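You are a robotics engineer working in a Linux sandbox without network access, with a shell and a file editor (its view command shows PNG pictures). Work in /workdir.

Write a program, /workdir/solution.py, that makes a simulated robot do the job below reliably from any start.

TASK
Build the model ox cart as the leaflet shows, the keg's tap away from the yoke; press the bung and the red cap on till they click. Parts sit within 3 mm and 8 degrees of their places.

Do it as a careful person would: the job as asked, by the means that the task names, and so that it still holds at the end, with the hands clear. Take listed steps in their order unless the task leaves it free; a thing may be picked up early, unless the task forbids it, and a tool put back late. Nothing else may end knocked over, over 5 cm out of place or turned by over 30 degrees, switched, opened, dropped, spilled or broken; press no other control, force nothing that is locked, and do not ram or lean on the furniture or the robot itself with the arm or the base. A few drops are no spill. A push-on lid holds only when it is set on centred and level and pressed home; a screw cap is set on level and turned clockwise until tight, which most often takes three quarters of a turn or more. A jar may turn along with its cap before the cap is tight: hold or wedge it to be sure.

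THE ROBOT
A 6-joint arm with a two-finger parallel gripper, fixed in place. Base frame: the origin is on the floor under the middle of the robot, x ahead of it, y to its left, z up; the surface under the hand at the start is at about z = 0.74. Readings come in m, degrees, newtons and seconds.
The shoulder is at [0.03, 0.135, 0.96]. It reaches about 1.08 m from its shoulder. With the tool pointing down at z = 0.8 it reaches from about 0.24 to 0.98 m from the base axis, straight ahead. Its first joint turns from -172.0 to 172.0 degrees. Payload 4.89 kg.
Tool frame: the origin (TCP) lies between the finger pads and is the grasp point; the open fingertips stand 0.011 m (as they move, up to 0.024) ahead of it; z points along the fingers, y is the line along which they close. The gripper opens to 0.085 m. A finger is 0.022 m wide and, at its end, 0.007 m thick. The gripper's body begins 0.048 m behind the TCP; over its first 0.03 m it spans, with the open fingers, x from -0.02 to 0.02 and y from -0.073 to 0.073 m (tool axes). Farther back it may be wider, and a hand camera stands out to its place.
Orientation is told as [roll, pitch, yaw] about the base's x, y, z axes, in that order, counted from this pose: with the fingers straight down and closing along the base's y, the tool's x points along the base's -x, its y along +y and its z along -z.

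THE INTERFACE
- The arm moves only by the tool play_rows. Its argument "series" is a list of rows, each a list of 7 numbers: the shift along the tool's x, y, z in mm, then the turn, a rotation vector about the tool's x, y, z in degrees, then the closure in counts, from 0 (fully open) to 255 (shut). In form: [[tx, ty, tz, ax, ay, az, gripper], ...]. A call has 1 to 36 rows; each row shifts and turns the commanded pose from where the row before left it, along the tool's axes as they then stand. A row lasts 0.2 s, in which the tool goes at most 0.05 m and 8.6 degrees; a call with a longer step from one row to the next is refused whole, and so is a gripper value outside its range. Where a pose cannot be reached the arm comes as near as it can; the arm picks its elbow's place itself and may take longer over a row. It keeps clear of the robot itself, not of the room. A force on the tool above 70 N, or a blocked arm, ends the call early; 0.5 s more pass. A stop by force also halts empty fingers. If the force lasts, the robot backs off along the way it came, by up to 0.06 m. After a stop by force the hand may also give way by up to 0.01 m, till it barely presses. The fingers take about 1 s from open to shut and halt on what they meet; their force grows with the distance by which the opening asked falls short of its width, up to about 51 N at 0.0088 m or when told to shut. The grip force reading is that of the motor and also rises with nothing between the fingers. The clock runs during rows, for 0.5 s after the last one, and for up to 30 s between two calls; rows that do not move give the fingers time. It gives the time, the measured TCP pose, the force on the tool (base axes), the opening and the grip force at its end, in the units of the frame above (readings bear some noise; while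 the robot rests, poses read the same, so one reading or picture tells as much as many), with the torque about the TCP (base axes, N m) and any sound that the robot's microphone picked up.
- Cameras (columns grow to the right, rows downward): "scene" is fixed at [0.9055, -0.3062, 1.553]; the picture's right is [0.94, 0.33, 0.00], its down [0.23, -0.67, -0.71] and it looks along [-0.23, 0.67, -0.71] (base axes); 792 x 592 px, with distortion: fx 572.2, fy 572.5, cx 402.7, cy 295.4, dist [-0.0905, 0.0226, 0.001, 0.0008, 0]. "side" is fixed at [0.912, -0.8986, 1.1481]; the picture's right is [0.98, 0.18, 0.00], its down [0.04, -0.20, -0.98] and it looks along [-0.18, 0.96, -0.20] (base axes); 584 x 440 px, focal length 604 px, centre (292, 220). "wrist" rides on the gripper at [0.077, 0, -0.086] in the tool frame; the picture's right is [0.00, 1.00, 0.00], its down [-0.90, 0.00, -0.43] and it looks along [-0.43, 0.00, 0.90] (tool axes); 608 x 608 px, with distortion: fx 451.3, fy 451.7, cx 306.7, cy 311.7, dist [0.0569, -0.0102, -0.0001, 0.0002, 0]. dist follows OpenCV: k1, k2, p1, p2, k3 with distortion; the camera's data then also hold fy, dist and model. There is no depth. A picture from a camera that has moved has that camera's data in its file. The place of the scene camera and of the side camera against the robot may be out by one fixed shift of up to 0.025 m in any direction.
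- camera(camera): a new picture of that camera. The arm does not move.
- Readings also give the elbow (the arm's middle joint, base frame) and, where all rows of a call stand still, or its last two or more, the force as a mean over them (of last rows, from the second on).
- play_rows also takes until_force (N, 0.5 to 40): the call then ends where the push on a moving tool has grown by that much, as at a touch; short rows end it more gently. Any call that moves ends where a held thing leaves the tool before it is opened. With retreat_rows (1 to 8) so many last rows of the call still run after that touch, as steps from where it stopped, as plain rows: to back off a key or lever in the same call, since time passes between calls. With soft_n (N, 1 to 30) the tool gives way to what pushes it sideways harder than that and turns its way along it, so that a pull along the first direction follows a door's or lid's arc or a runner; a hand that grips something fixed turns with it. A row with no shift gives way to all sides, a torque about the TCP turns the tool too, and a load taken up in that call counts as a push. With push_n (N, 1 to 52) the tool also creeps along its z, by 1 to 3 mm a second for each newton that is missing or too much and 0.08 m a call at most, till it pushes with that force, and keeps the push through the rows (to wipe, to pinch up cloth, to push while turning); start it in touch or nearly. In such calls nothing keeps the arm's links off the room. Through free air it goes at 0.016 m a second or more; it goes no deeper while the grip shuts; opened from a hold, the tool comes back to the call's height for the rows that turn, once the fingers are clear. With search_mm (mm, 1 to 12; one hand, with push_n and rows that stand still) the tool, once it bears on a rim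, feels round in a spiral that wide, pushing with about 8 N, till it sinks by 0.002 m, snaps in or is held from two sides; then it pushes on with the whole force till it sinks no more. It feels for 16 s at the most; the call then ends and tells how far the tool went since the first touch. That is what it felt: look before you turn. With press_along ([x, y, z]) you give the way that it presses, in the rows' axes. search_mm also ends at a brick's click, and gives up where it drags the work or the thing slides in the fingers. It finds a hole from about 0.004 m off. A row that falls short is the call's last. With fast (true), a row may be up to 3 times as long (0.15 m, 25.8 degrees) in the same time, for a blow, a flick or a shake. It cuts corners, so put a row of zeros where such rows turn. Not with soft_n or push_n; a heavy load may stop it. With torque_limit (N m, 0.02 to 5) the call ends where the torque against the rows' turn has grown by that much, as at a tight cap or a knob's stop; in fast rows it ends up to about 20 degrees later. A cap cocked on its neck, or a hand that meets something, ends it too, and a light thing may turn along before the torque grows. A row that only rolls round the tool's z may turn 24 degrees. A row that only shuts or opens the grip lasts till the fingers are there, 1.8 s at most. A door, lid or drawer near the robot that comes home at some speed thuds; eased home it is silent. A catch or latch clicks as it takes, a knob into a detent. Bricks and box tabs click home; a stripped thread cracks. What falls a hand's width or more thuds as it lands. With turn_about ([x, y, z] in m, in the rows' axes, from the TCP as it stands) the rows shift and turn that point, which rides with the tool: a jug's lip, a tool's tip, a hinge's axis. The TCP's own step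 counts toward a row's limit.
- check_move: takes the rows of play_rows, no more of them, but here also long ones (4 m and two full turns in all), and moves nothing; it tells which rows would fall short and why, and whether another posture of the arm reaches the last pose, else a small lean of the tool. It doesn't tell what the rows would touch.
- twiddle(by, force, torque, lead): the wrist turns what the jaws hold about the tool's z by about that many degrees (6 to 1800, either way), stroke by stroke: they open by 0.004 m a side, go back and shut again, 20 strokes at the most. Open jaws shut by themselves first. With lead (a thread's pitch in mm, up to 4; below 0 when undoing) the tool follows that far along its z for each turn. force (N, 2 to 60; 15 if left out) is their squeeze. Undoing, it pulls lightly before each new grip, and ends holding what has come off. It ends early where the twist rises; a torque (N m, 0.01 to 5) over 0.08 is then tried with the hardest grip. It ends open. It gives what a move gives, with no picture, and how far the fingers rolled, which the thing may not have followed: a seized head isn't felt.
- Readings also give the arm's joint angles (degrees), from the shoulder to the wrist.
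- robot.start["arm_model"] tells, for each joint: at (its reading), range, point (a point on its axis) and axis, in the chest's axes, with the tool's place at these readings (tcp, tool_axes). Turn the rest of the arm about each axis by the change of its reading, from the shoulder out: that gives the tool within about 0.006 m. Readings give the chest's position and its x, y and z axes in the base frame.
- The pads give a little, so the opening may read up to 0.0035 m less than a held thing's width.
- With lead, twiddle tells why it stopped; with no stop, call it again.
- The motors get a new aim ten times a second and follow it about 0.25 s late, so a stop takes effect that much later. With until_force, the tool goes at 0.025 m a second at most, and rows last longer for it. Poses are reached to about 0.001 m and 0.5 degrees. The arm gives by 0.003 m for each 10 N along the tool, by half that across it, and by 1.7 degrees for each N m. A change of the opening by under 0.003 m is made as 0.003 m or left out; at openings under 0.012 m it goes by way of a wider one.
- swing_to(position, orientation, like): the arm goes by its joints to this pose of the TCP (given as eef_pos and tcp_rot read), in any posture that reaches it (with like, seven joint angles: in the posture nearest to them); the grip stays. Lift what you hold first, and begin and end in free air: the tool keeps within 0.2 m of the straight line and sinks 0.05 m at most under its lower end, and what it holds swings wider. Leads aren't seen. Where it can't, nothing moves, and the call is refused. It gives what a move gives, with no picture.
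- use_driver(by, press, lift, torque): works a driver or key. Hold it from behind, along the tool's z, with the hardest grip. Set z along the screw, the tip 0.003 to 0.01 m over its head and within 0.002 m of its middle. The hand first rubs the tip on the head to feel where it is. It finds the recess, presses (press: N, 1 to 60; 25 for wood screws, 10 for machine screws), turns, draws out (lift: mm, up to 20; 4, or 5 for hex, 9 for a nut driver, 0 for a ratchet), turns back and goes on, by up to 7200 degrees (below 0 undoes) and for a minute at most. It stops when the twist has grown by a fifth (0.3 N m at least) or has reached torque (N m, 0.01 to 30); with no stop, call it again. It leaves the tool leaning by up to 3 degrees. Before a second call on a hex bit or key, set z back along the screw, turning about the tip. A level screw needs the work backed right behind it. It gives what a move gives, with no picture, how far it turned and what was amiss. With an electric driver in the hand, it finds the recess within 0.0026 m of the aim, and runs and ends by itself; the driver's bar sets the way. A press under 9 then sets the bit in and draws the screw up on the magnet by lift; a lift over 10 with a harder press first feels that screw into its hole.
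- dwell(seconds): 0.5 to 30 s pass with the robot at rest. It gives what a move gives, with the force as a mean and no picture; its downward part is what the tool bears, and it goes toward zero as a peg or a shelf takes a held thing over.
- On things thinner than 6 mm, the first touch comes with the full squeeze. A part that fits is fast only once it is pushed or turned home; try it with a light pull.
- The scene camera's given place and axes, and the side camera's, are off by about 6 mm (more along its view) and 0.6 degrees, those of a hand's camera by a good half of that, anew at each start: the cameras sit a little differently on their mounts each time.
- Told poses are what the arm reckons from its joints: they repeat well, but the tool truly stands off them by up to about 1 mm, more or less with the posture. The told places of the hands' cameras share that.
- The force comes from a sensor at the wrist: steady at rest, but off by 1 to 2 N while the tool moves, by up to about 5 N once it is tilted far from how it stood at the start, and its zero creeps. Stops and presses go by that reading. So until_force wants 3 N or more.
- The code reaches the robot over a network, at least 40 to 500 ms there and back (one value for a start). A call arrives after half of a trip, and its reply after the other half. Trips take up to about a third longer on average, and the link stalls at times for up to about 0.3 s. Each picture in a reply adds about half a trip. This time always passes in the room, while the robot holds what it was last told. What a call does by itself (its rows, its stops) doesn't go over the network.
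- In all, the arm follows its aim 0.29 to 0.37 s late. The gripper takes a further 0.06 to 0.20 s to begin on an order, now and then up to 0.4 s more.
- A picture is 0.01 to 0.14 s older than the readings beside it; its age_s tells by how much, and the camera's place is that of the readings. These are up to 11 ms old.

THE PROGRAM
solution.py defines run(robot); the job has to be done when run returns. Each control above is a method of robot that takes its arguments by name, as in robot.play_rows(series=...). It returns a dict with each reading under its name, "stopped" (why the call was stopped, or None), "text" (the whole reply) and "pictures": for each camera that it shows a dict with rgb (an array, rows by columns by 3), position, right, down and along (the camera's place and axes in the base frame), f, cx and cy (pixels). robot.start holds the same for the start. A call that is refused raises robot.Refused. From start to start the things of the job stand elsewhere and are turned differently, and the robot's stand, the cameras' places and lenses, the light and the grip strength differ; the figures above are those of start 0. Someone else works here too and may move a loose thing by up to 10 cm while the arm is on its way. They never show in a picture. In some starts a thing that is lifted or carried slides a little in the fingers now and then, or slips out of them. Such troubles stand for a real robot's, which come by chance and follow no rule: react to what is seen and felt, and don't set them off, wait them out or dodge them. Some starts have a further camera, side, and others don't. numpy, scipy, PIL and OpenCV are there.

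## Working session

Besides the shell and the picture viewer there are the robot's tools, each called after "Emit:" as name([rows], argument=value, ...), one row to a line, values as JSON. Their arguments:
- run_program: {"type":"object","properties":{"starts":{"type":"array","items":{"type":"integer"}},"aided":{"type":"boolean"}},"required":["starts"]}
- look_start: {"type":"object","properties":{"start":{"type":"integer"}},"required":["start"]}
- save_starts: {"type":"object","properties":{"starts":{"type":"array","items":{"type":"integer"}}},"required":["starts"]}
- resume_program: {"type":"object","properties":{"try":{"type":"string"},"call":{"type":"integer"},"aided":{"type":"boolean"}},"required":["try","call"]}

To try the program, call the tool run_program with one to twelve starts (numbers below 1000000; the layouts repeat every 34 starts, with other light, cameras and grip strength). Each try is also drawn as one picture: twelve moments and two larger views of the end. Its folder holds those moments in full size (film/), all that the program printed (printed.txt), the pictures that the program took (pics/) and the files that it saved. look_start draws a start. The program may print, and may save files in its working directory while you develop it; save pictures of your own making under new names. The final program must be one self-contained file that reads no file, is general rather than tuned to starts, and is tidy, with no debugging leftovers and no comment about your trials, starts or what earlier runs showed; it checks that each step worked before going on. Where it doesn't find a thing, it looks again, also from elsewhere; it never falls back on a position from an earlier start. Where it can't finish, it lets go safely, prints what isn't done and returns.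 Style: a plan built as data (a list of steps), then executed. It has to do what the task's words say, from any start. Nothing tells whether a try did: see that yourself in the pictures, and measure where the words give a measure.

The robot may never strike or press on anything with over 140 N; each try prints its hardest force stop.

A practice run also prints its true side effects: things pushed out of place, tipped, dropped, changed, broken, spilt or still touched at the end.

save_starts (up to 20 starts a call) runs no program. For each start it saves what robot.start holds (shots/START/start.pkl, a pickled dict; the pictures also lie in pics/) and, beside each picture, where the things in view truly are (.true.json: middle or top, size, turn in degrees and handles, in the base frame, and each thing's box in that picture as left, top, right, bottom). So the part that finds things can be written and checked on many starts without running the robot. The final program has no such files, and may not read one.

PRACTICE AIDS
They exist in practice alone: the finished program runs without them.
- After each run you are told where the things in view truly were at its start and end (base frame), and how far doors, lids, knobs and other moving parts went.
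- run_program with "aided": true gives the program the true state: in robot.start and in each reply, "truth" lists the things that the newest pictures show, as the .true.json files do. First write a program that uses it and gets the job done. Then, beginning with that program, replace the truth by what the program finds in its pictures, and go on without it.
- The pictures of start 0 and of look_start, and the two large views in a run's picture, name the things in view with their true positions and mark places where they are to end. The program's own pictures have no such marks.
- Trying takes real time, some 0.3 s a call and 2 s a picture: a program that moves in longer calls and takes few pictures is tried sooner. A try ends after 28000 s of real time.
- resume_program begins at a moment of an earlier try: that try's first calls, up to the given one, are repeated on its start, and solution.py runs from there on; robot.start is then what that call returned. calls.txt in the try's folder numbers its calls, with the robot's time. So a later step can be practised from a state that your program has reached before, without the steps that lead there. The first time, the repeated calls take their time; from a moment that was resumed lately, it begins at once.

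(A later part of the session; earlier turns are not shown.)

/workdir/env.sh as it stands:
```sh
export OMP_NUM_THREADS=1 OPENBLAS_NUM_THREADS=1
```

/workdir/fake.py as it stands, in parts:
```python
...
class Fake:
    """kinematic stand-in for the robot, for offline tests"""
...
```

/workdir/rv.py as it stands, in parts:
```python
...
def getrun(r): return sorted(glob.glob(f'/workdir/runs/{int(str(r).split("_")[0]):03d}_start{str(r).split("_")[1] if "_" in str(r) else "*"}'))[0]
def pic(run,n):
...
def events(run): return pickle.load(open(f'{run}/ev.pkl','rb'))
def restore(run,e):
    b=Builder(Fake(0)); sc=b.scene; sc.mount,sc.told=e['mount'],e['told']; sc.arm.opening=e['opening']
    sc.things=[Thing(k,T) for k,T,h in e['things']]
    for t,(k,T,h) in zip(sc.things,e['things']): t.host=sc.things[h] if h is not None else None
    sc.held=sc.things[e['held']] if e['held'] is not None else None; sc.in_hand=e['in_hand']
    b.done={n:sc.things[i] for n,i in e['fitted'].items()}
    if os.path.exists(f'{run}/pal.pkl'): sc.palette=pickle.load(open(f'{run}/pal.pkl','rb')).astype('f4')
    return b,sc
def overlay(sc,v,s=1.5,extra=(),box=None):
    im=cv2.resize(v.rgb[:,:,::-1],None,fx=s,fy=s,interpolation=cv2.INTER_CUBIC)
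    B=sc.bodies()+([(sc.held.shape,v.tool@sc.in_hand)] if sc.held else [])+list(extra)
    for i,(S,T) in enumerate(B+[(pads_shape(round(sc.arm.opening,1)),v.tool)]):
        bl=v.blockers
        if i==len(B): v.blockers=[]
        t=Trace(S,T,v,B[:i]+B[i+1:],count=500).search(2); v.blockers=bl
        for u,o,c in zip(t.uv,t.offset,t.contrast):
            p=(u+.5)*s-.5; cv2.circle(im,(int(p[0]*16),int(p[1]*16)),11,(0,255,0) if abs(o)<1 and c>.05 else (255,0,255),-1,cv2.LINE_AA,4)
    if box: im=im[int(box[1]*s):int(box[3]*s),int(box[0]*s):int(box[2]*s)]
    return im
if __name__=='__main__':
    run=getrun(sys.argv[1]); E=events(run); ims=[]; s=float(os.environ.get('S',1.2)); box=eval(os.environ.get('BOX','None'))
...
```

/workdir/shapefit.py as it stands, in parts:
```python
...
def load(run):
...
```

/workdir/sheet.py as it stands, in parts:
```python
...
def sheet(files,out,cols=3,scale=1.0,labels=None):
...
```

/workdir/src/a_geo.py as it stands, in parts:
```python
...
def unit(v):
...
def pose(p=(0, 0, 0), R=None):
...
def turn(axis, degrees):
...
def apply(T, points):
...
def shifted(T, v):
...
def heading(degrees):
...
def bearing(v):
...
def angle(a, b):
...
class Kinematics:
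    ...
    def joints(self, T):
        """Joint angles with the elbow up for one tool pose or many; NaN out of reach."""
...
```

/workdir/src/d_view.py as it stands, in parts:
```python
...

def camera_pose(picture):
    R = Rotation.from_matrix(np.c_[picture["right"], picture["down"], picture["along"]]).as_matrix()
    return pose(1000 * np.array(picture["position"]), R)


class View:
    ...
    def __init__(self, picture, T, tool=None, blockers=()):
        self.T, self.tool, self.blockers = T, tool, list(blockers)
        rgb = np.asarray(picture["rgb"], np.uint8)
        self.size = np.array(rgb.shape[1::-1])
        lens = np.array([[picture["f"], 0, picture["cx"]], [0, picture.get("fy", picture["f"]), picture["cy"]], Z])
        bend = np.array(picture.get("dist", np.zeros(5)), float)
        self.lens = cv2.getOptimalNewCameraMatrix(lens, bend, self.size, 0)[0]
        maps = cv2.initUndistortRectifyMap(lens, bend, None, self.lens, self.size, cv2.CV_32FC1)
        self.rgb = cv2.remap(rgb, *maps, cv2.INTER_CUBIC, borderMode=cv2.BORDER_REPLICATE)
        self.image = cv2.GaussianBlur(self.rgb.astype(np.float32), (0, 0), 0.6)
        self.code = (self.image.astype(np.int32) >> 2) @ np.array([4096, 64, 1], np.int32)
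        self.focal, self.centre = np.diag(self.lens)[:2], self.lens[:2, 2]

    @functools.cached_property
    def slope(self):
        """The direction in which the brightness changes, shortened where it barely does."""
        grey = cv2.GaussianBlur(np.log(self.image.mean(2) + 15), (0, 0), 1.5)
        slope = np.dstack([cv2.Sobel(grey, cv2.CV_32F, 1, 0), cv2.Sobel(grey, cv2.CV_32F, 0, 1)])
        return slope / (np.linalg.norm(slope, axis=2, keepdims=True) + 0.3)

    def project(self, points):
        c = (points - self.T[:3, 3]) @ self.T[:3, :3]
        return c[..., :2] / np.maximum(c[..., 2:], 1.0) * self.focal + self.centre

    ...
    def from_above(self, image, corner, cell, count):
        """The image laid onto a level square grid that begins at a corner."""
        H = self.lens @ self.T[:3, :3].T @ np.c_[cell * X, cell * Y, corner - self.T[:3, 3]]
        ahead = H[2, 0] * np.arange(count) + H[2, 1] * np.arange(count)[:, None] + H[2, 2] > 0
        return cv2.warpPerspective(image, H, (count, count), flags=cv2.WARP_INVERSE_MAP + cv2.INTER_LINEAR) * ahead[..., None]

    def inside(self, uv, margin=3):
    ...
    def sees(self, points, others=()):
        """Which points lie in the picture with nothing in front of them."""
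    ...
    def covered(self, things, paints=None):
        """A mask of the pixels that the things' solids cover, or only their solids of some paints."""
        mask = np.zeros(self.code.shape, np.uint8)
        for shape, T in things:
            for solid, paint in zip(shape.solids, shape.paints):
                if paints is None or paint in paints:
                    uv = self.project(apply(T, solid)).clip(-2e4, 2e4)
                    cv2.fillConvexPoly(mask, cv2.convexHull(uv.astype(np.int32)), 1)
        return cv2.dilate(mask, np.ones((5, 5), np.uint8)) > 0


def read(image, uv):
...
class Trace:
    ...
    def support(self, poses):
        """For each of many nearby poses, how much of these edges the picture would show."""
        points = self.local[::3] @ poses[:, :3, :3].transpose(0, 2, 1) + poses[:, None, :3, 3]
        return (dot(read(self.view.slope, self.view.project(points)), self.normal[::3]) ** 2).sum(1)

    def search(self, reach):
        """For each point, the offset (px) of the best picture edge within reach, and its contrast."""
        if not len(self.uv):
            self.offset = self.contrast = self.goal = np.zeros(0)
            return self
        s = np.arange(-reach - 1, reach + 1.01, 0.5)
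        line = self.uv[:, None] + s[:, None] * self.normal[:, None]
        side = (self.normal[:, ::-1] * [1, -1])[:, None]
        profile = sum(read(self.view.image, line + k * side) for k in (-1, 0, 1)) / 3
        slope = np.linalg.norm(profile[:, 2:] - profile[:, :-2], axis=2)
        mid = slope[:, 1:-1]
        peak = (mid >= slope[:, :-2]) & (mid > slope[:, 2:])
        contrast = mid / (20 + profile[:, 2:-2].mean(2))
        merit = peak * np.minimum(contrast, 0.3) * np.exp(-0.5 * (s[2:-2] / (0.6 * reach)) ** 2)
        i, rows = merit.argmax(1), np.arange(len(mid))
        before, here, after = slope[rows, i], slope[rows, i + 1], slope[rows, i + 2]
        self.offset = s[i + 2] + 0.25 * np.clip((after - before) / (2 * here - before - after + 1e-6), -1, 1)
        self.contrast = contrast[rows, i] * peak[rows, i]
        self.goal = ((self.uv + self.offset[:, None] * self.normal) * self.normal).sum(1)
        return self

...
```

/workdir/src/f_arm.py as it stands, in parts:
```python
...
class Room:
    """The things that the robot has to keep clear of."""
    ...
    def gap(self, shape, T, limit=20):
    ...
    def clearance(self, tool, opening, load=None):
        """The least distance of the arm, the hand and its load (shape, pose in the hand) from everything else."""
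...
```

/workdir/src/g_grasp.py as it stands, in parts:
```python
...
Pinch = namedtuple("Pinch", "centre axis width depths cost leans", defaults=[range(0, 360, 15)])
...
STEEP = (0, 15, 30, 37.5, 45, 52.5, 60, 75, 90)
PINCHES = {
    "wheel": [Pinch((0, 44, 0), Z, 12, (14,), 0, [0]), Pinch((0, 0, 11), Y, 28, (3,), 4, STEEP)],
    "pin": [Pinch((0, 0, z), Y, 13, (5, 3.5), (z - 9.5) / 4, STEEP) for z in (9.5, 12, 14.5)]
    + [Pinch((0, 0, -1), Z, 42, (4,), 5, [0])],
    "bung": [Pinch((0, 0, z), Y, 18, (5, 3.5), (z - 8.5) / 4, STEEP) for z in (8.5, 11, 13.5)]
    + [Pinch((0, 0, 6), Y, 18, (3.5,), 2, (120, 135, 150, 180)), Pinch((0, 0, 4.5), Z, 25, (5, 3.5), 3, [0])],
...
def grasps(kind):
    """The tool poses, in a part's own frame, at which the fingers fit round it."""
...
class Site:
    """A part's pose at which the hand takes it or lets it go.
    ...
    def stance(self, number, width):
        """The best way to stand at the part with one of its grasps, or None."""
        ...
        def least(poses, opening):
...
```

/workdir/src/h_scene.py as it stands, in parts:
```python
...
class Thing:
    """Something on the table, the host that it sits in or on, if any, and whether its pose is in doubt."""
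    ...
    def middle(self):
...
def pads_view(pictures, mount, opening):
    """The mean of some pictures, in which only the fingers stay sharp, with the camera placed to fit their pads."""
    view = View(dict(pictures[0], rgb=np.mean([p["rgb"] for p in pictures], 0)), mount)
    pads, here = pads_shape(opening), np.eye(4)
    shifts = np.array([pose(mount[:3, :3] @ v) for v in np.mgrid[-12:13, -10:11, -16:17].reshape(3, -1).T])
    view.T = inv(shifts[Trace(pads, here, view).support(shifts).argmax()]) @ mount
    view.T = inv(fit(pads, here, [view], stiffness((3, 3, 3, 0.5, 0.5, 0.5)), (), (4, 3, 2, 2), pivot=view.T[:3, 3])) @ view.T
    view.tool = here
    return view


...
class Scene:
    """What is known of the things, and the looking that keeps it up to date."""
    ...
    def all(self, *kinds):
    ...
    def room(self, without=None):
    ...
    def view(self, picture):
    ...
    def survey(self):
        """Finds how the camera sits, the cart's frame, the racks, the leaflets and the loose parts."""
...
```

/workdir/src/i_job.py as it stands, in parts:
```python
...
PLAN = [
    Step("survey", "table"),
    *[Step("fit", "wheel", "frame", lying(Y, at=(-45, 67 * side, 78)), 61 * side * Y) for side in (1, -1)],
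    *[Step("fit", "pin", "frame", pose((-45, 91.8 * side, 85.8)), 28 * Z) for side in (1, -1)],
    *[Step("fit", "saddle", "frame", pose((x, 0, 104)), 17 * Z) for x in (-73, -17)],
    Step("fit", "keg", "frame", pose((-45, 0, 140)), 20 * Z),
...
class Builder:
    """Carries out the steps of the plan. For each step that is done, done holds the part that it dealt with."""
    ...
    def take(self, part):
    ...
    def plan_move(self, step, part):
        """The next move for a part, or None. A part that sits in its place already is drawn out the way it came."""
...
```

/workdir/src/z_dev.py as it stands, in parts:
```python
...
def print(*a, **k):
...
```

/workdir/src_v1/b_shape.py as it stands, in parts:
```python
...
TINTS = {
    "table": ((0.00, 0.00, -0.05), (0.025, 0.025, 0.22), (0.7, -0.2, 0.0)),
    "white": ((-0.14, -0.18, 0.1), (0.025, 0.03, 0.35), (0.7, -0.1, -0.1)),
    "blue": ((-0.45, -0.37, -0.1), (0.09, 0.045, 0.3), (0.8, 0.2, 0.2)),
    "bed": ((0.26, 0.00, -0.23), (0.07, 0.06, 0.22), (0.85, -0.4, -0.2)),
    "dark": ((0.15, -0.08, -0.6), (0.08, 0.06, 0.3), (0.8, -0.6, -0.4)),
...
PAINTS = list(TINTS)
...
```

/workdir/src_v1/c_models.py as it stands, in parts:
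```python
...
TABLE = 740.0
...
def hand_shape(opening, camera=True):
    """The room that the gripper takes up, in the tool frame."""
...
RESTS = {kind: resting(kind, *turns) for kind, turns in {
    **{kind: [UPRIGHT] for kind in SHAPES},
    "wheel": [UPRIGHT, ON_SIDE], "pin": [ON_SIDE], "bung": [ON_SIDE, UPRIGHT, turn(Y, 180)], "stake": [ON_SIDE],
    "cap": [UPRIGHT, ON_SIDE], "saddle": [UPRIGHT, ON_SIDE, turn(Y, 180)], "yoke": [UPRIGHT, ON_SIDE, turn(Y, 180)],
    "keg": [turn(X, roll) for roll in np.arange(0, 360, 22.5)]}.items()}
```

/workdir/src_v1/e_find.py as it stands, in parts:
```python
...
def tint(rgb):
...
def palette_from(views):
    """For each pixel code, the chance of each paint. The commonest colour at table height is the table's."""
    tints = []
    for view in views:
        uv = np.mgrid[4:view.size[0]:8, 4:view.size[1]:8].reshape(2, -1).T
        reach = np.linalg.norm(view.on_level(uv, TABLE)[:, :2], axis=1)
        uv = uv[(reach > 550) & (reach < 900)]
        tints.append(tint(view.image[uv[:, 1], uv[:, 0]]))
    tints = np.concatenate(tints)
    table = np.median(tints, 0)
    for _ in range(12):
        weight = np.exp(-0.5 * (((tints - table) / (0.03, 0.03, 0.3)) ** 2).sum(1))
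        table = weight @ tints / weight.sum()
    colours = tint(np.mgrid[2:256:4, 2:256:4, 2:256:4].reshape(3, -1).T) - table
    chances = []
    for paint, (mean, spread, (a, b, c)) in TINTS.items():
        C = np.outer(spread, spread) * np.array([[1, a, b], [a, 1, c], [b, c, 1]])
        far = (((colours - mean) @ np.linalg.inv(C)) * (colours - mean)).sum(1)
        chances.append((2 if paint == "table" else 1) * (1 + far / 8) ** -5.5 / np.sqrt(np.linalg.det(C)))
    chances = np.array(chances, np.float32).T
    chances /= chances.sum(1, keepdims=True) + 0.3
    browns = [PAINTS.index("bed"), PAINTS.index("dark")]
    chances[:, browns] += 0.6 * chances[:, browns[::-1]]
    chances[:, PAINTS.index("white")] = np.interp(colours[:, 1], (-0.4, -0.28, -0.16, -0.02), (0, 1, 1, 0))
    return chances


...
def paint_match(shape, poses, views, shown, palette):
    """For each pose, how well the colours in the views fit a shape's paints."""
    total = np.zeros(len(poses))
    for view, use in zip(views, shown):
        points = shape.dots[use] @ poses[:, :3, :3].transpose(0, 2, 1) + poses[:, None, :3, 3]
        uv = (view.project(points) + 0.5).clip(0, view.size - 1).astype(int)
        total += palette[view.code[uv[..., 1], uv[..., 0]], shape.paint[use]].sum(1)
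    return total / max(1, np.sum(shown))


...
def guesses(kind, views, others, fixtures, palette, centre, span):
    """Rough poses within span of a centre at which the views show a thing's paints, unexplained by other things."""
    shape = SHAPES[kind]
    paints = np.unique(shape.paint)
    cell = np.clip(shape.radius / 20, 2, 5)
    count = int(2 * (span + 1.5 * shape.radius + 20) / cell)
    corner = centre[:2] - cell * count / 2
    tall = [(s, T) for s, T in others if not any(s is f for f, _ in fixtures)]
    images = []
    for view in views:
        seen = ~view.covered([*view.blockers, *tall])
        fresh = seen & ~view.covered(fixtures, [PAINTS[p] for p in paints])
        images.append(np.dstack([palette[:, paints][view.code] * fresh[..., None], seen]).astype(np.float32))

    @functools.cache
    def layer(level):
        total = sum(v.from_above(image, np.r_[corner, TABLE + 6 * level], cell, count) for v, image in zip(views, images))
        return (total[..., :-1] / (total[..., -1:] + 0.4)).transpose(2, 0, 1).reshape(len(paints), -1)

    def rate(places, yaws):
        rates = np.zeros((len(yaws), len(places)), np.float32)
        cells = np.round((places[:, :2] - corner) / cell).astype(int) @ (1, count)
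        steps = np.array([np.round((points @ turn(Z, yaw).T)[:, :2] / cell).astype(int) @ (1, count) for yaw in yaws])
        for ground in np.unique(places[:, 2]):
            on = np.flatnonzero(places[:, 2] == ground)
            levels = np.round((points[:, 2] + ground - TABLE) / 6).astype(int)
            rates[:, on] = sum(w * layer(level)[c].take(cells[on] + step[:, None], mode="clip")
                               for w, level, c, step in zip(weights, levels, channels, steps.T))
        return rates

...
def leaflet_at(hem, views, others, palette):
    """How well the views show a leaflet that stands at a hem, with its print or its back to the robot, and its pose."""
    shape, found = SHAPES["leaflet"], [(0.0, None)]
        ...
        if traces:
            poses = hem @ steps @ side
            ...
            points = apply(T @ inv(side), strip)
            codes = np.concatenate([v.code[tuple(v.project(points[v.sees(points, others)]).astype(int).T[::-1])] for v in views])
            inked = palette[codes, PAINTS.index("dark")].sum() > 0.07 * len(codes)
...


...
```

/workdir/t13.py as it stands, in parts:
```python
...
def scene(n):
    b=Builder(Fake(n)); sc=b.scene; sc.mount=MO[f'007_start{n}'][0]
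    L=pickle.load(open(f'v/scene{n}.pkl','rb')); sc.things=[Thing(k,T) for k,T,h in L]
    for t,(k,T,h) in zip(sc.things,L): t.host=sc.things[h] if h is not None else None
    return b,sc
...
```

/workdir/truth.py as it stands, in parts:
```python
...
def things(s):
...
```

```bash
cd /workdir && cat > mem.py <<'EOF'
from rv import *
import resource
def m(t): print(t, resource.getrusage(0).ru_maxrss//1024, round(time.time()-t0), flush=True)
t0=time.time()
run=getrun(sys.argv[1]); n=int(sys.argv[1].split('_')[1])
b=Builder(Fake(n)); sc=b.scene
sc.sweep=lambda k:[pic(run,i) for i in range(1,14)]
sc.views_of=lambda *a:[sc.view(pic(run,i)) for i in range(14,18)]
sp=Scene.spot
def spot(s,kind,*a,**k):
    r=sp(s,kind,*a,**k); m(f'{kind} {r[0]:.2f}'); return r
Scene.spot=spot
sc.survey(); m('survey')
for number,step in enumerate(PLAN):
    if step.kind in('bung','keg','pin') and step.action=='fit': b.plan_move(step,sc.all(step.kind)[0]); m(step.kind)
EOF
. ./env.sh; python mem.py 11_10
```

```text
frame 0.86 309 1
full board 0.84 310 2
full stake rack 0.92 310 3
full wheel rack 0.76 312 4
keg 0.91 452 18
saddle 0.72 452 24
saddle 0.66 452 30
pin 0.84 452 34
pin 0.79 452 38
bung 0.83 452 42
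cap 0.94 452 47
survey 452 47
pin 452 49
pin 452 50
keg 452 52
bung 452 58
```

```bash
cd /workdir && cat > ed.py <<'EOF'
def sub(f,a,b,n=1):
    f='/workdir/src/'+[x for x in __import__('os').listdir('/workdir/src') if x.startswith(f+'_')][0]
    s=open(f).read(); assert s.count(a)==n,(f,a,s.count(a)); open(f,'w').write(s.replace(a,b))
EOF
python - <<'EOF'
from ed import sub
sub('d','''        self.rgb = cv2.remap(rgb, *maps, cv2.INTER_CUBIC, borderMode=cv2.BORDER_REPLICATE)
        self.image = cv2.GaussianBlur(self.rgb.astype(np.float32), (0, 0), 0.6)
        self.code = (self.image.astype(np.int32) >> 2) @ np.array([4096, 64, 1], np.int32)
        self.focal, self.centre = np.diag(self.lens)[:2], self.lens[:2, 2]

    @functools.cached_property
    def slope(self):
        """The direction in which the brightness changes, shortened where it barely does."""
        grey = cv2.GaussianBlur(np.log(self.image.mean(2) + 15), (0, 0), 1.5)
        slope = np.dstack([cv2.Sobel(grey, cv2.CV_32F, 1, 0), cv2.Sobel(grey, cv2.CV_32F, 0, 1)])
        return slope / (np.linalg.norm(slope, axis=2, keepdims=True) + 0.3)
''','''        rgb = cv2.remap(rgb, *maps, cv2.INTER_CUBIC, borderMode=cv2.BORDER_REPLICATE)
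        self.image = cv2.GaussianBlur(rgb.astype(np.int16) * FINE, (0, 0), 0.6)
        self.focal, self.centre = np.diag(self.lens)[:2], self.lens[:2, 2]

    def code(self, uv=None):
        """The colours of some pixels, or of all, as numbers into a palette."""
        colours = self.image if uv is None else self.image[uv[..., 1], uv[..., 0]]
        return colours // (4 * FINE) @ np.array([4096, 64, 1], np.int32)

    def slope(self):
        """The direction in which the brightness changes, shortened where it barely does."""
        grey = cv2.GaussianBlur(np.log(self.image @ np.full(3, 1 / 3 / FINE, np.float32) + 15), (0, 0), 1.5)
        dx, dy = cv2.Sobel(grey, cv2.CV_32F, 1, 0), cv2.Sobel(grey, cv2.CV_32F, 0, 1)
        return np.dstack([dx, dy]) / (np.hypot(dx, dy) + 0.3)[..., None]
''')
sub('d','''def camera_pose(picture):''','''FINE = 32  # steps to a grey level in a view's image


def camera_pose(picture):''')
sub('d','''        ahead = H[2, 0] * np.arange(count) + H[2, 1] * np.arange(count)[:, None] + H[2, 2] > 0
        return cv2.warpPerspective(image, H, (count, count), flags=cv2.WARP_INVERSE_MAP + cv2.INTER_LINEAR) * ahead[..., None]
''','''        laid = cv2.warpPerspective(image, H, (count, count), flags=cv2.WARP_INVERSE_MAP + cv2.INTER_LINEAR)
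        if H[2, 2] + count * np.minimum(H[2, :2], 0).sum() < 0:
            laid[H[2, 0] * np.arange(count) < -H[2, 1] * np.arange(count)[:, None] - H[2, 2]] = 0
        return laid
''')
sub('d','np.zeros(self.code.shape, np.uint8)','np.zeros(self.size[::-1], np.uint8)')
sub('d','read(self.view.slope, ','read(self.view.slope(), ')
sub('d','for k in (-1, 0, 1)) / 3','for k in (-1, 0, 1)) / np.float32(3 * FINE)')
sub('e','tint(view.image[uv[:, 1], uv[:, 0]])','tint(view.image[uv[:, 1], uv[:, 0]] / FINE)')
sub('e','''    colours = tint(np.mgrid[2:256:4, 2:256:4, 2:256:4].reshape(3, -1).T) - table
    chances = []
    for paint, (mean, spread, (a, b, c)) in TINTS.items():
''','''    colours = tint(np.mgrid[2:256:4, 2:256:4, 2:256:4].reshape(3, -1).T) - table
    chances = np.zeros((len(colours), len(TINTS)), np.float32)
    for number, (paint, (mean, spread, (a, b, c))) in enumerate(TINTS.items()):
''')
sub('e','''        chances.append((2 if paint == "table" else 1) * (1 + far / 8) ** -5.5 / np.sqrt(np.linalg.det(C)))
    chances = np.array(chances, np.float32).T
''','''        chances[:, number] = (2 if paint == "table" else 1) * (1 + far / 8) ** -5.5 / np.sqrt(np.linalg.det(C))
''')
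sub('e','palette[view.code[uv[..., 1], uv[..., 0]], shape','palette[view.code(uv), shape')
sub('e','''    images = []
    for view in views:
        seen = ~view.covered([*view.blockers, *tall])
        fresh = seen & ~view.covered(fixtures, [PAINTS[p] for p in paints])
        images.append(np.dstack([palette[:, paints][view.code] * fresh[..., None], seen]).astype(np.float32))

    @functools.cache
    def layer(level):
        total = sum(v.from_above(image, np.r_[corner, TABLE + 6 * level], cell, count) for v, image in zip(views, images))
        return (total[..., :-1] / (total[..., -1:] + 0.4)).transpose(2, 0, 1).reshape(len(paints), -1)
''','''    images, chances = [], (150 * palette[:, paints]).astype(np.uint8)
    for view in views:
        seen = ~view.covered([*view.blockers, *tall])
        fresh = seen & ~view.covered(fixtures, [PAINTS[p] for p in paints])
        images.append(np.dstack([chances[view.code()] * fresh[..., None], seen * np.uint8(150)]))

    @functools.cache
    def layer(level):
        total = np.zeros((count, count, len(paints) + 1), np.uint16)
        for view, image in zip(views, images):
            total += view.from_above(image, np.r_[corner, TABLE + 6 * level], cell, count)
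        return (total[..., :-1] * (np.float32(150) / (total[..., -1:] + 60))).astype(np.uint8).reshape(-1, len(paints)).T.copy()
''')
sub('e','''            rates[:, on] = sum(w * layer(level)[c].take(cells[on] + step[:, None], mode="clip")
                               for w, level, c, step in zip(weights, levels, channels, steps.T))
''','''            rates[:, on] = sum(np.float32(w / 150) * layer(level)[c].take(cells[on] + step[:, None], mode="clip")
                               for w, level, c, step in zip(weights, levels, channels, steps.T))
''')
sub('e','v.code[tuple(v.project(points[v.sees(points, others)]).astype(int).T[::-1])]','v.code(v.project(points[v.sees(points, others)]).astype(int))')
sub('h','rgb=np.mean([p["rgb"] for p in pictures], 0)','rgb=sum(np.float32(p["rgb"]) for p in pictures) / len(pictures)')
EOF
sed -i 's/v\.rgb\[:,:,::-1\]/(v.image[:,:,::-1]\/\/32).astype("u1")/g' rv.py; . ./env.sh; python mem.py 11_10
```

```text
frame 0.86 211 1
full board 0.84 211 2
full stake rack 0.92 211 3
full wheel rack 0.76 211 4
keg 0.91 211 18
saddle 0.72 213 22
saddle 0.66 213 26
pin 0.84 213 30
pin 0.79 213 33
bung 0.82 213 36
cap 0.95 213 40
survey 213 40
pin 213 42
pin 213 43
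keg 213 46
bung 213 51
```

```bash
cd /workdir && python - <<'EOF'
from ed import sub
sub('g','''    + [Pinch((0, 0, -1), Z, 42, (4,), 5, [0])],''','''    + [Pinch((0, 0, 9.5), Y, 13, (3.5,), 2, BACKWARD), Pinch((0, 0, -1), Z, 42, (4, 3), 5, [0])],''')
sub('g','''Pinch((0, 0, 6), Y, 18, (3.5,), 2, (120, 135, 150, 180)), Pinch((0, 0, 4.5), Z, 25''','''Pinch((0, 0, 7), Y, 18, (3.5,), 2, (*BACKWARD, -90)), Pinch((0, 0, 4.5), Z, 25''')
sub('g','''STEEP = (0, 15, 30, 37.5, 45, 52.5, 60, 75, 90)
''','''STEEP, BACKWARD = (0, 15, 30, 37.5, 45, 52.5, 60, 75, 90), (-15, -30, -45, -60)
''')
sub('g','''(*STEEP, 120, 135, 150, 180))''','''(*STEEP, *BACKWARD, -90))''')
EOF
. ./env.sh; cat > t16.py <<'EOF'
from rv import *
for k in PINCHES:
    G=grasps(k)[0]; print(k,len(G), sorted({round(angle(g.T[:3,2],-Z)) for g in G}))
for r in ('11_4','11_18'):
    run=getrun(r); E=events(run); b,sc=restore(run,E[-1]); step=PLAN[4]
    part=[t for t in sc.all('pin') if not t.host][0]; print(part.T)
    low=apply(part.T,part.shape.corners)[:,2].min(); print(low); part.T=shifted(part.T,max(0,TABLE-low)*Z)
    mv,goal=b.plan_move(step,part); print(mv and (mv.cost,mv.grasp.pinch,angle(mv.take.tool[:3,2],-Z),mv.site is goal))
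    s=Site(sc.room(part),'pin',part.T); print(np.isfinite(s.least).sum(), np.sort(s.least)[:10])
EOF
python t16.py
```

```text
wheel 36 [0, 15, 30, 38, 45, 53, 60, 75, 90]
pin 600 [0, 15, 30, 38, 45, 53, 60, 75, 90]
bung 610 [0, 15, 30, 38, 45, 53, 60, 75, 90]
cap 380 [0, 15, 30, 38, 45, 53, 60, 75, 90]
stake 450 [0, 15, 30, 38, 45, 53, 60, 75, 90]
saddle 1004 [0, 15, 30, 45, 60, 75, 90, 105, 120, 135, 150, 165, 180]
yoke 350 [0, 15, 30, 45, 60, 75, 90, 105, 120, 135, 150, 165, 180]
keg 5286 [0, 11, 15, 19, 23, 27, 30, 32, 34, 37, 44, 45, 46, 47, 49, 52, 54, 56, 58, 60, 61, 62, 65, 67, 68, 69, 71, 74, 75, 76, 78, 79, 80, 82, 84, 87, 90, 93, 96, 98, 100, 101, 102, 104, 105, 106, 109, 111, 112, 113, 115, 118, 119, 120, 122, 124, 126, 128, 131, 133, 134, 135, 136, 143, 146, 148, 150, 153, 157, 161, 165, 169, 180]
[[ -0.01  -0.99  -0.17 487.28]
 [ -0.    -0.17   0.99 903.88]
 [ -1.     0.01  -0.   746.77]
 [  0.     0.     0.     1.  ]]
740.2801255585163
None
0 [inf inf inf inf inf inf inf inf inf inf]
[[  0.     0.94  -0.33 363.89]
 [ -0.    -0.33  -0.94 912.49]
 [ -1.     0.     0.   745.44]
 [  0.     0.     0.     1.  ]]
738.9945159368576
None
33 [0.29 0.31 0.32 0.32 0.34 0.36 0.37 0.43 0.44 1.15]
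```

```bash
cd /workdir && python - <<'EOF'
from ed import sub
sub('g','''(-15, -30, -45, -60)''','''(105, 120, 135, 150)''')
sub('g','''2, (*BACKWARD, -90))''','''2, (*BACKWARD, 180))''')
sub('g','''*BACKWARD, -90))''','''*BACKWARD, 180))''')
EOF
. ./env.sh; cat > t16.py <<'EOF'
from rv import *
for r in ('11_4','11_18'):
    run=getrun(r); E=events(run); b,sc=restore(run,E[-1]); step=PLAN[4]
    part=[t for t in sc.all('pin') if not t.host][0]
    low=apply(part.T,part.shape.corners)[:,2].min(); part.T=shifted(part.T,max(0,TABLE-low)*Z)
    mv,goal=b.plan_move(step,part); print(mv and (mv.cost,mv.grasp.pinch,angle(mv.take.tool[:3,2],-Z),mv.site is goal))
    s=Site(sc.room(part),'pin',part.T); print(np.isfinite(s.least).sum(), np.sort(s.least)[:10])
    G=grasps('pin')[0]
    for n in np.argsort(s.least)[:40:4]:
        i=s.costs[n].argmin(); T=s.tools[n,i]
        print(G[n].pinch[:3],s.least[n].round(1),round(angle(T[:3,2],-Z)),s.stance(n,G[n].pinch.width) is not None,sc.arm.kinematics.joints(T).round(),[round(s.room.clearance(shifted(T,h*Z),G[n].pinch.width+5),1) for h in (0,15,30,42)],
           sorted((round(Room(sc.arm.kinematics,[(t.shape,t.T)]).gap(hand_shape(G[n].pinch.width+5),T),1),t.kind) for t in sc.things if t is not part)[:1])
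    print([(t.kind,t.T[:2,3].round().tolist(),round(bearing(t.T[:3,1]))) for t in sc.things if t.kind in('leaflet','stake rack')])
EOF
python t16.py; S=0.9 python rv.py 11_18 4 8 10
```

```text
(np.float64(10.251087486801909), Pinch(centre=(0, 0, 9.5), axis=array([0., 1., 0.]), width=13, depths=(3.5,), cost=2, leans=(105, 120, 135, 150)), np.float64(29.835779894671653), False)
6 [2.56 2.56 3.1  3.1  4.57 4.57  inf  inf  inf  inf]
((0, 0, 9.5), array([0., 1., 0.]), 13) 2.6 45 False [ 49.  78.  37. 147.  57. -41.] [np.float64(-47.8), np.float64(-32.8), np.float64(-17.9), np.float64(-5.9)] [(20, 'board')]
((0, 0, 9.5), array([0., 1., 0.]), 13) 4.6 60 False [ 47.  82.  40. 168.  46. -34.] [np.float64(-64.0), np.float64(-64.0), np.float64(-63.7), np.float64(-63.7)] [(20, 'board')]
((0, 0, 9.5), array([0., 1., 0.]), 13) inf 120 False [nan nan nan nan nan nan] [-inf, -inf, -inf, -inf] [(20, 'board')]
((0, 0, 9.5), array([0., 1., 0.]), 13) inf 120 False [nan nan nan nan nan nan] [-inf, -inf, -inf, -inf] [(20, 'board')]
((0, 0, 9.5), array([0., 1., 0.]), 13) inf 135 False [nan nan nan nan nan nan] [-inf, -inf, -inf, -inf] [(np.float64(17.0), 'leaflet')]
((0, 0, 9.5), array([0., 1., 0.]), 13) inf 150 False [nan nan nan nan nan nan] [-inf, -inf, -inf, -inf] [(np.float64(18.1), 'leaflet')]
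((0, 0, 9.5), array([0., 1., 0.]), 13) inf 135 False [nan nan nan nan nan nan] [-inf, -inf, -inf, -inf] [(np.float64(18.1), 'leaflet')]
((0, 0, 9.5), array([0., 1., 0.]), 13) inf 165 False [nan nan nan nan nan nan] [-inf, -inf, -inf, -inf] [(np.float64(17.0), 'leaflet')]
((0, 0, 9.5), array([0., 1., 0.]), 13) inf 150 False [nan nan nan nan nan nan] [-inf, -inf, -inf, -inf] [(20, 'board')]
((0, 0, 9.5), array([0., 1., 0.]), 13) inf 105 False [nan nan nan nan nan nan] [-inf, -inf, -inf, -inf] [(np.float64(-19.6), 'leaflet')]
[('stake rack', [328.0, 795.0], 42), ('leaflet', [758.0, 976.0], -135), ('leaflet', [890.0, 440.0], 44)]
None
30 [0.29 0.31 0.32 0.32 0.34 0.36 0.37 0.43 0.44 1.15]
((0, 0, 14.5), array([0., 1., 0.]), 13) 0.3 15 False [ 63.  71.  36. 123.  88.  -8.] [np.float64(-11.6), np.float64(-11.5), np.float64(-1.7), np.float64(9.9)] [(np.float64(-11.6), 'stake')]
((0, 0, 9.5), array([0., 1., 0.]), 13) 0.3 15 False [ 63.  73.  34. 121.  88.  -8.] [np.float64(-11.6), np.float64(-11.2), np.float64(-3.0), np.float64(8.3)] [(np.float64(-11.6), 'stake')]
((0, 0, 9.5), array([0., 1., 0.]), 13) 0.4 15 False [ 63.  74.  32. 120.  88.  -8.] [np.float64(-11.2), np.float64(-10.1), np.float64(-3.6), np.float64(7.1)] [(np.float64(-11.2), 'stake')]
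((0, 0, 12), array([0., 1., 0.]), 13) 1.8 37 False [ 62.  66.  60. 163.  85.  -7.] [np.float64(-19.7), np.float64(-18.3), np.float64(-11.6), np.float64(-11.5)] [(np.float64(-19.7), 'stake')]
((0, 0, 9.5), array([0., 1., 0.]), 13) 2.6 45 False [ 62.  67.  63. 175.  84.  -6.] [np.float64(-27.0), np.float64(-20.7), np.float64(-18.7), np.float64(-11.6)] [(np.float64(-27.0), 'stake')]
((0, 0, 14.5), array([0., 1., 0.]), 13) 3.5 52 False [ 61.  69.  67. 188.  83.  -6.] [np.float64(-34.7), np.float64(-32.8), np.float64(-25.0), np.float64(-20.8)] [(np.float64(-34.7), 'stake')]
((0, 0, 14.5), array([0., 1., 0.]), 13) 4.6 60 False [ 61.  72.  67. 199.  82.  -5.] [np.float64(-34.4), np.float64(-34.3), np.float64(-32.7), np.float64(-26.9)] [(np.float64(-34.4), 'stake')]
((0, 0, 12), array([0., 1., 0.]), 13) 4.6 60 False [ 61.  72.  67. 198.  82.  -5.] [np.float64(-34.9), np.float64(-34.7), np.float64(-32.7), np.float64(-26.5)] [(np.float64(-34.9), 'stake')]
((0, 0, 9.5), array([0., 1., 0.]), 13) inf 120 False [nan nan nan nan nan nan] [-inf, -inf, -inf, -inf] [(20, 'board')]
((0, 0, 9.5), array([0., 1., 0.]), 13) inf 120 False [nan nan nan nan nan nan] [-inf, -inf, -inf, -inf] [(20, 'board')]
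[('stake rack', [395.0, 777.0], 42), ('leaflet', [991.0, 463.0], 43), ('leaflet', [729.0, 876.0], 45)]
```

View /workdir/v/a.png

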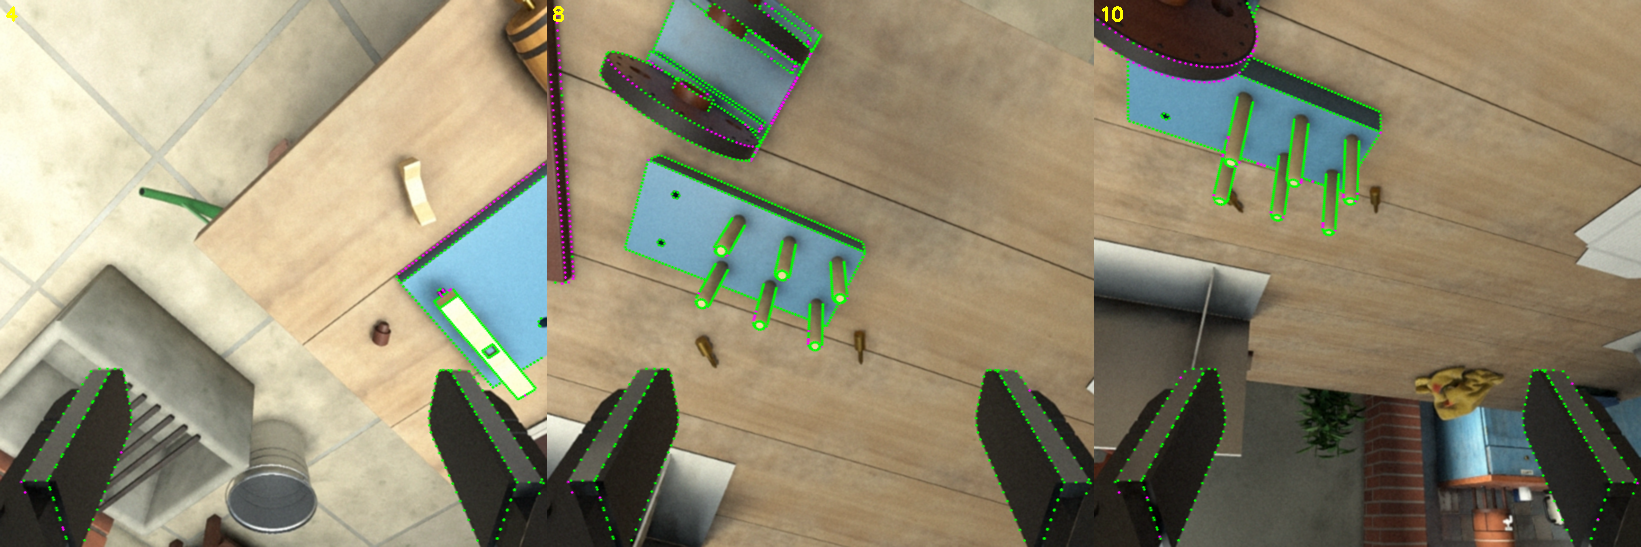

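```bash
cd /workdir && cat > t17.py <<'EOF'
from rv import *
def scenes():
    out=[]
    for run in sorted(glob.glob('/workdir/runs/0[1-9][0-9]_start*')):
        if os.path.exists(run+'/pal.pkl') and os.path.getsize(run+'/ev.pkl'):
            e=[e for e in events(run) if e['tag']=='survey'][0]; out.append((run[14:],e['things']))
    for n in (2,3,5,7,13,16,21,29): out.append((f'old{n}',pickle.load(open(f'v/scene{n}.pkl','rb'))))
    return out
def build(L):
    b=Builder(Fake(0)); sc=b.scene; sc.things=[Thing(k,T) for k,T,h in L]
    for t,(k,T,h) in zip(sc.things,L): t.host=sc.things[h] if h is not None else None
    return b,sc
def feasible(room,kind,T):
    s=Site(room,kind,T); G,_,c=grasps(kind); tot=c+s.least
    for n in np.argsort(tot):
        if not np.isfinite(tot[n]): break
        st=s.stance(n,G[n].pinch.width)
        if st: return G[n].cost+st.cost
if __name__=='__main__':
    rng=np.random.default_rng(0); stat={}; fails=[]
    for name,L in scenes():
        b,sc=build(L)
        for t in sc.things:
            if t.kind not in sys.argv[2:] or t.T[2,3]<700: continue
            room=sc.room(t); low=apply(t.T,t.shape.corners)[:,2].min()
            T=shifted(t.T,max(0,TABLE-low)*Z); c=feasible(room,t.kind,T)
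            if c is None or c>9: print(name,t.kind,t.middle.round(),c)
            k=0
            while k<int(sys.argv[1]):
                p=t.middle*(1,1,0)+TABLE*Z+rng.uniform(40,100)*heading(rng.uniform(0,360)); T=pose(p,turn(Z,rng.uniform(0,360)))@RESTS[t.kind][0]
                if room.gap(t.shape,T)<12 or np.hypot(*p[:2])>1070: continue
                k+=1; c=feasible(room,t.kind,T); stat.setdefault(t.kind,[]).append(c)
                if c is None: fails.append((name,sc.things.index(t),T)); print('  fail',name,t.kind,p[:2].round(),round(np.hypot(*p[:2])),round(room.gap(t.shape,T,100)),min((round(Room(None,[(u.shape,u.T)]).gap(t.shape,T,150)),u.kind) for u in sc.things if u is not t)[1])
    for k,v in stat.items(): print(k,len(v),'fail',sum(c is None for c in v),'hard',sum(c is not None and c>8 for c in v))
    pickle.dump(fails,open('v/fails.pkl','wb'))
EOF
. ./env.sh; time python t17.py 8 pin bung cap | tail -70
```

```text
  fail 011_start10 pin [365. 971.] 1037 66 leaflet
  fail 011_start10 pin [312. 954.] 1004 100 stake rack
  fail 011_start10 pin [444. 957.] 1055 36 leaflet
  fail 011_start10 pin [325. 940.] 995 85 stake rack
  fail 011_start14 pin [732. 594.] 943 23 leaflet
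  fail 011_start18 pin [442. 857.] 965 24 stake rack
  fail 011_start18 pin [487. 934.] 1053 81 pin
011_start18 pin [364. 912. 746.] None
  fail 011_start18 pin [375. 973.] 1042 71 stake rack
  fail 011_start4 pin [530. 900.] 1045 16 leaflet
  fail old2 pin [392. 881.] 964 57 stake rack
old3 pin [350. 937. 747.] 10.919449641706205
  fail old3 pin [291. 943.] 987 23 stake rack
  fail old3 pin [411. 979.] 1062 75 leaflet
  fail old3 pin [279. 991.] 1029 48 stake rack
  fail old3 pin [300. 939.] 985 21 stake rack
  fail old3 pin [370. 894.] 967 32 stake rack
old7 bung [689. 243. 749.] None
  fail old7 bung [739. 310.] 802 13 frame
old29 bung [740. 296. 749.] None
pin 208 fail 15 hard 3
bung 104 fail 1 hard 0
cap 96 fail 0 hard 0
real	0m10.245s
user	0m10.145s
sys	0m0.043s
```

```bash
cd /workdir && cat > t18.py <<'EOF'
from t17 import *
def top(sc,t,T=None,half=130,s=2.0):
    im=np.full((int(2*half*s),)*2+(3,),255,'u1'); T=t.T if T is None else T; c=apply(T,t.shape.middle)[:2]
    items=[(so@U[:3,:3].T+U[:3,3],u is t) for u in sc.things for U in [T if u is t else u.T] for so in u.shape.solids]
    for P,me in sorted(items,key=lambda i:(i[1],i[0][:,2].max())):
        uv=((P[:,:2]-c)*(1,-1)+half)*s; h=P[:,2].max()-TABLE; g=int(max(0,230-h*1.5))
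        hull=cv2.convexHull(uv.astype('i4')); cv2.fillConvexPoly(im,hull,(0,0,255) if me else (g,g,g)); cv2.polylines(im,[hull],True,(0,0,0))
    d=-unit(c)*(1,-1)*60; o=np.array([half*s]*2); cv2.arrowedLine(im,tuple((o+d/2).astype(int)),tuple((o+d*1.5).astype(int)),(255,0,0),1)
    return im
if __name__=='__main__':
    S=dict(scenes()); ims=[]; names=[]
    for name in ('old7','old29'):
        b,sc=build(S[name]); ims.append(top(sc,sc.all('bung')[0])); names.append(name)
    for name,i,T in pickle.load(open('v/fails.pkl','rb'))[:4]:
        b,sc=build(S[name]); ims.append(top(sc,sc.things[i],T)); names.append(name)
    sheet(ims,'v/a.png',3,1,names)
EOF
. ./env.sh; python t18.py; grep -o '"name": "bung"[^}]*' shots/7/pics/*scene*.true.json shots/29/pics/*scene*.true.json | head
```

```text
shots/7/pics/000_scene.true.json:"name": "bung", "centre": [0.689, 0.242, 0.749], "size": [0.018, 0.018, 0.025], "yaw": -109.0, "tilt": 90, "foot_top_z": [0.74, 0.758], "box": [417, 391, 434, 403]
shots/29/pics/000_scene.true.json:"name": "bung", "centre": [0.739, 0.294, 0.749], "size": [0.018, 0.018, 0.025], "yaw": -177.0, "tilt": 90, "foot_top_z": [0.74, 0.758], "box": [422, 251, 431, 264]
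```

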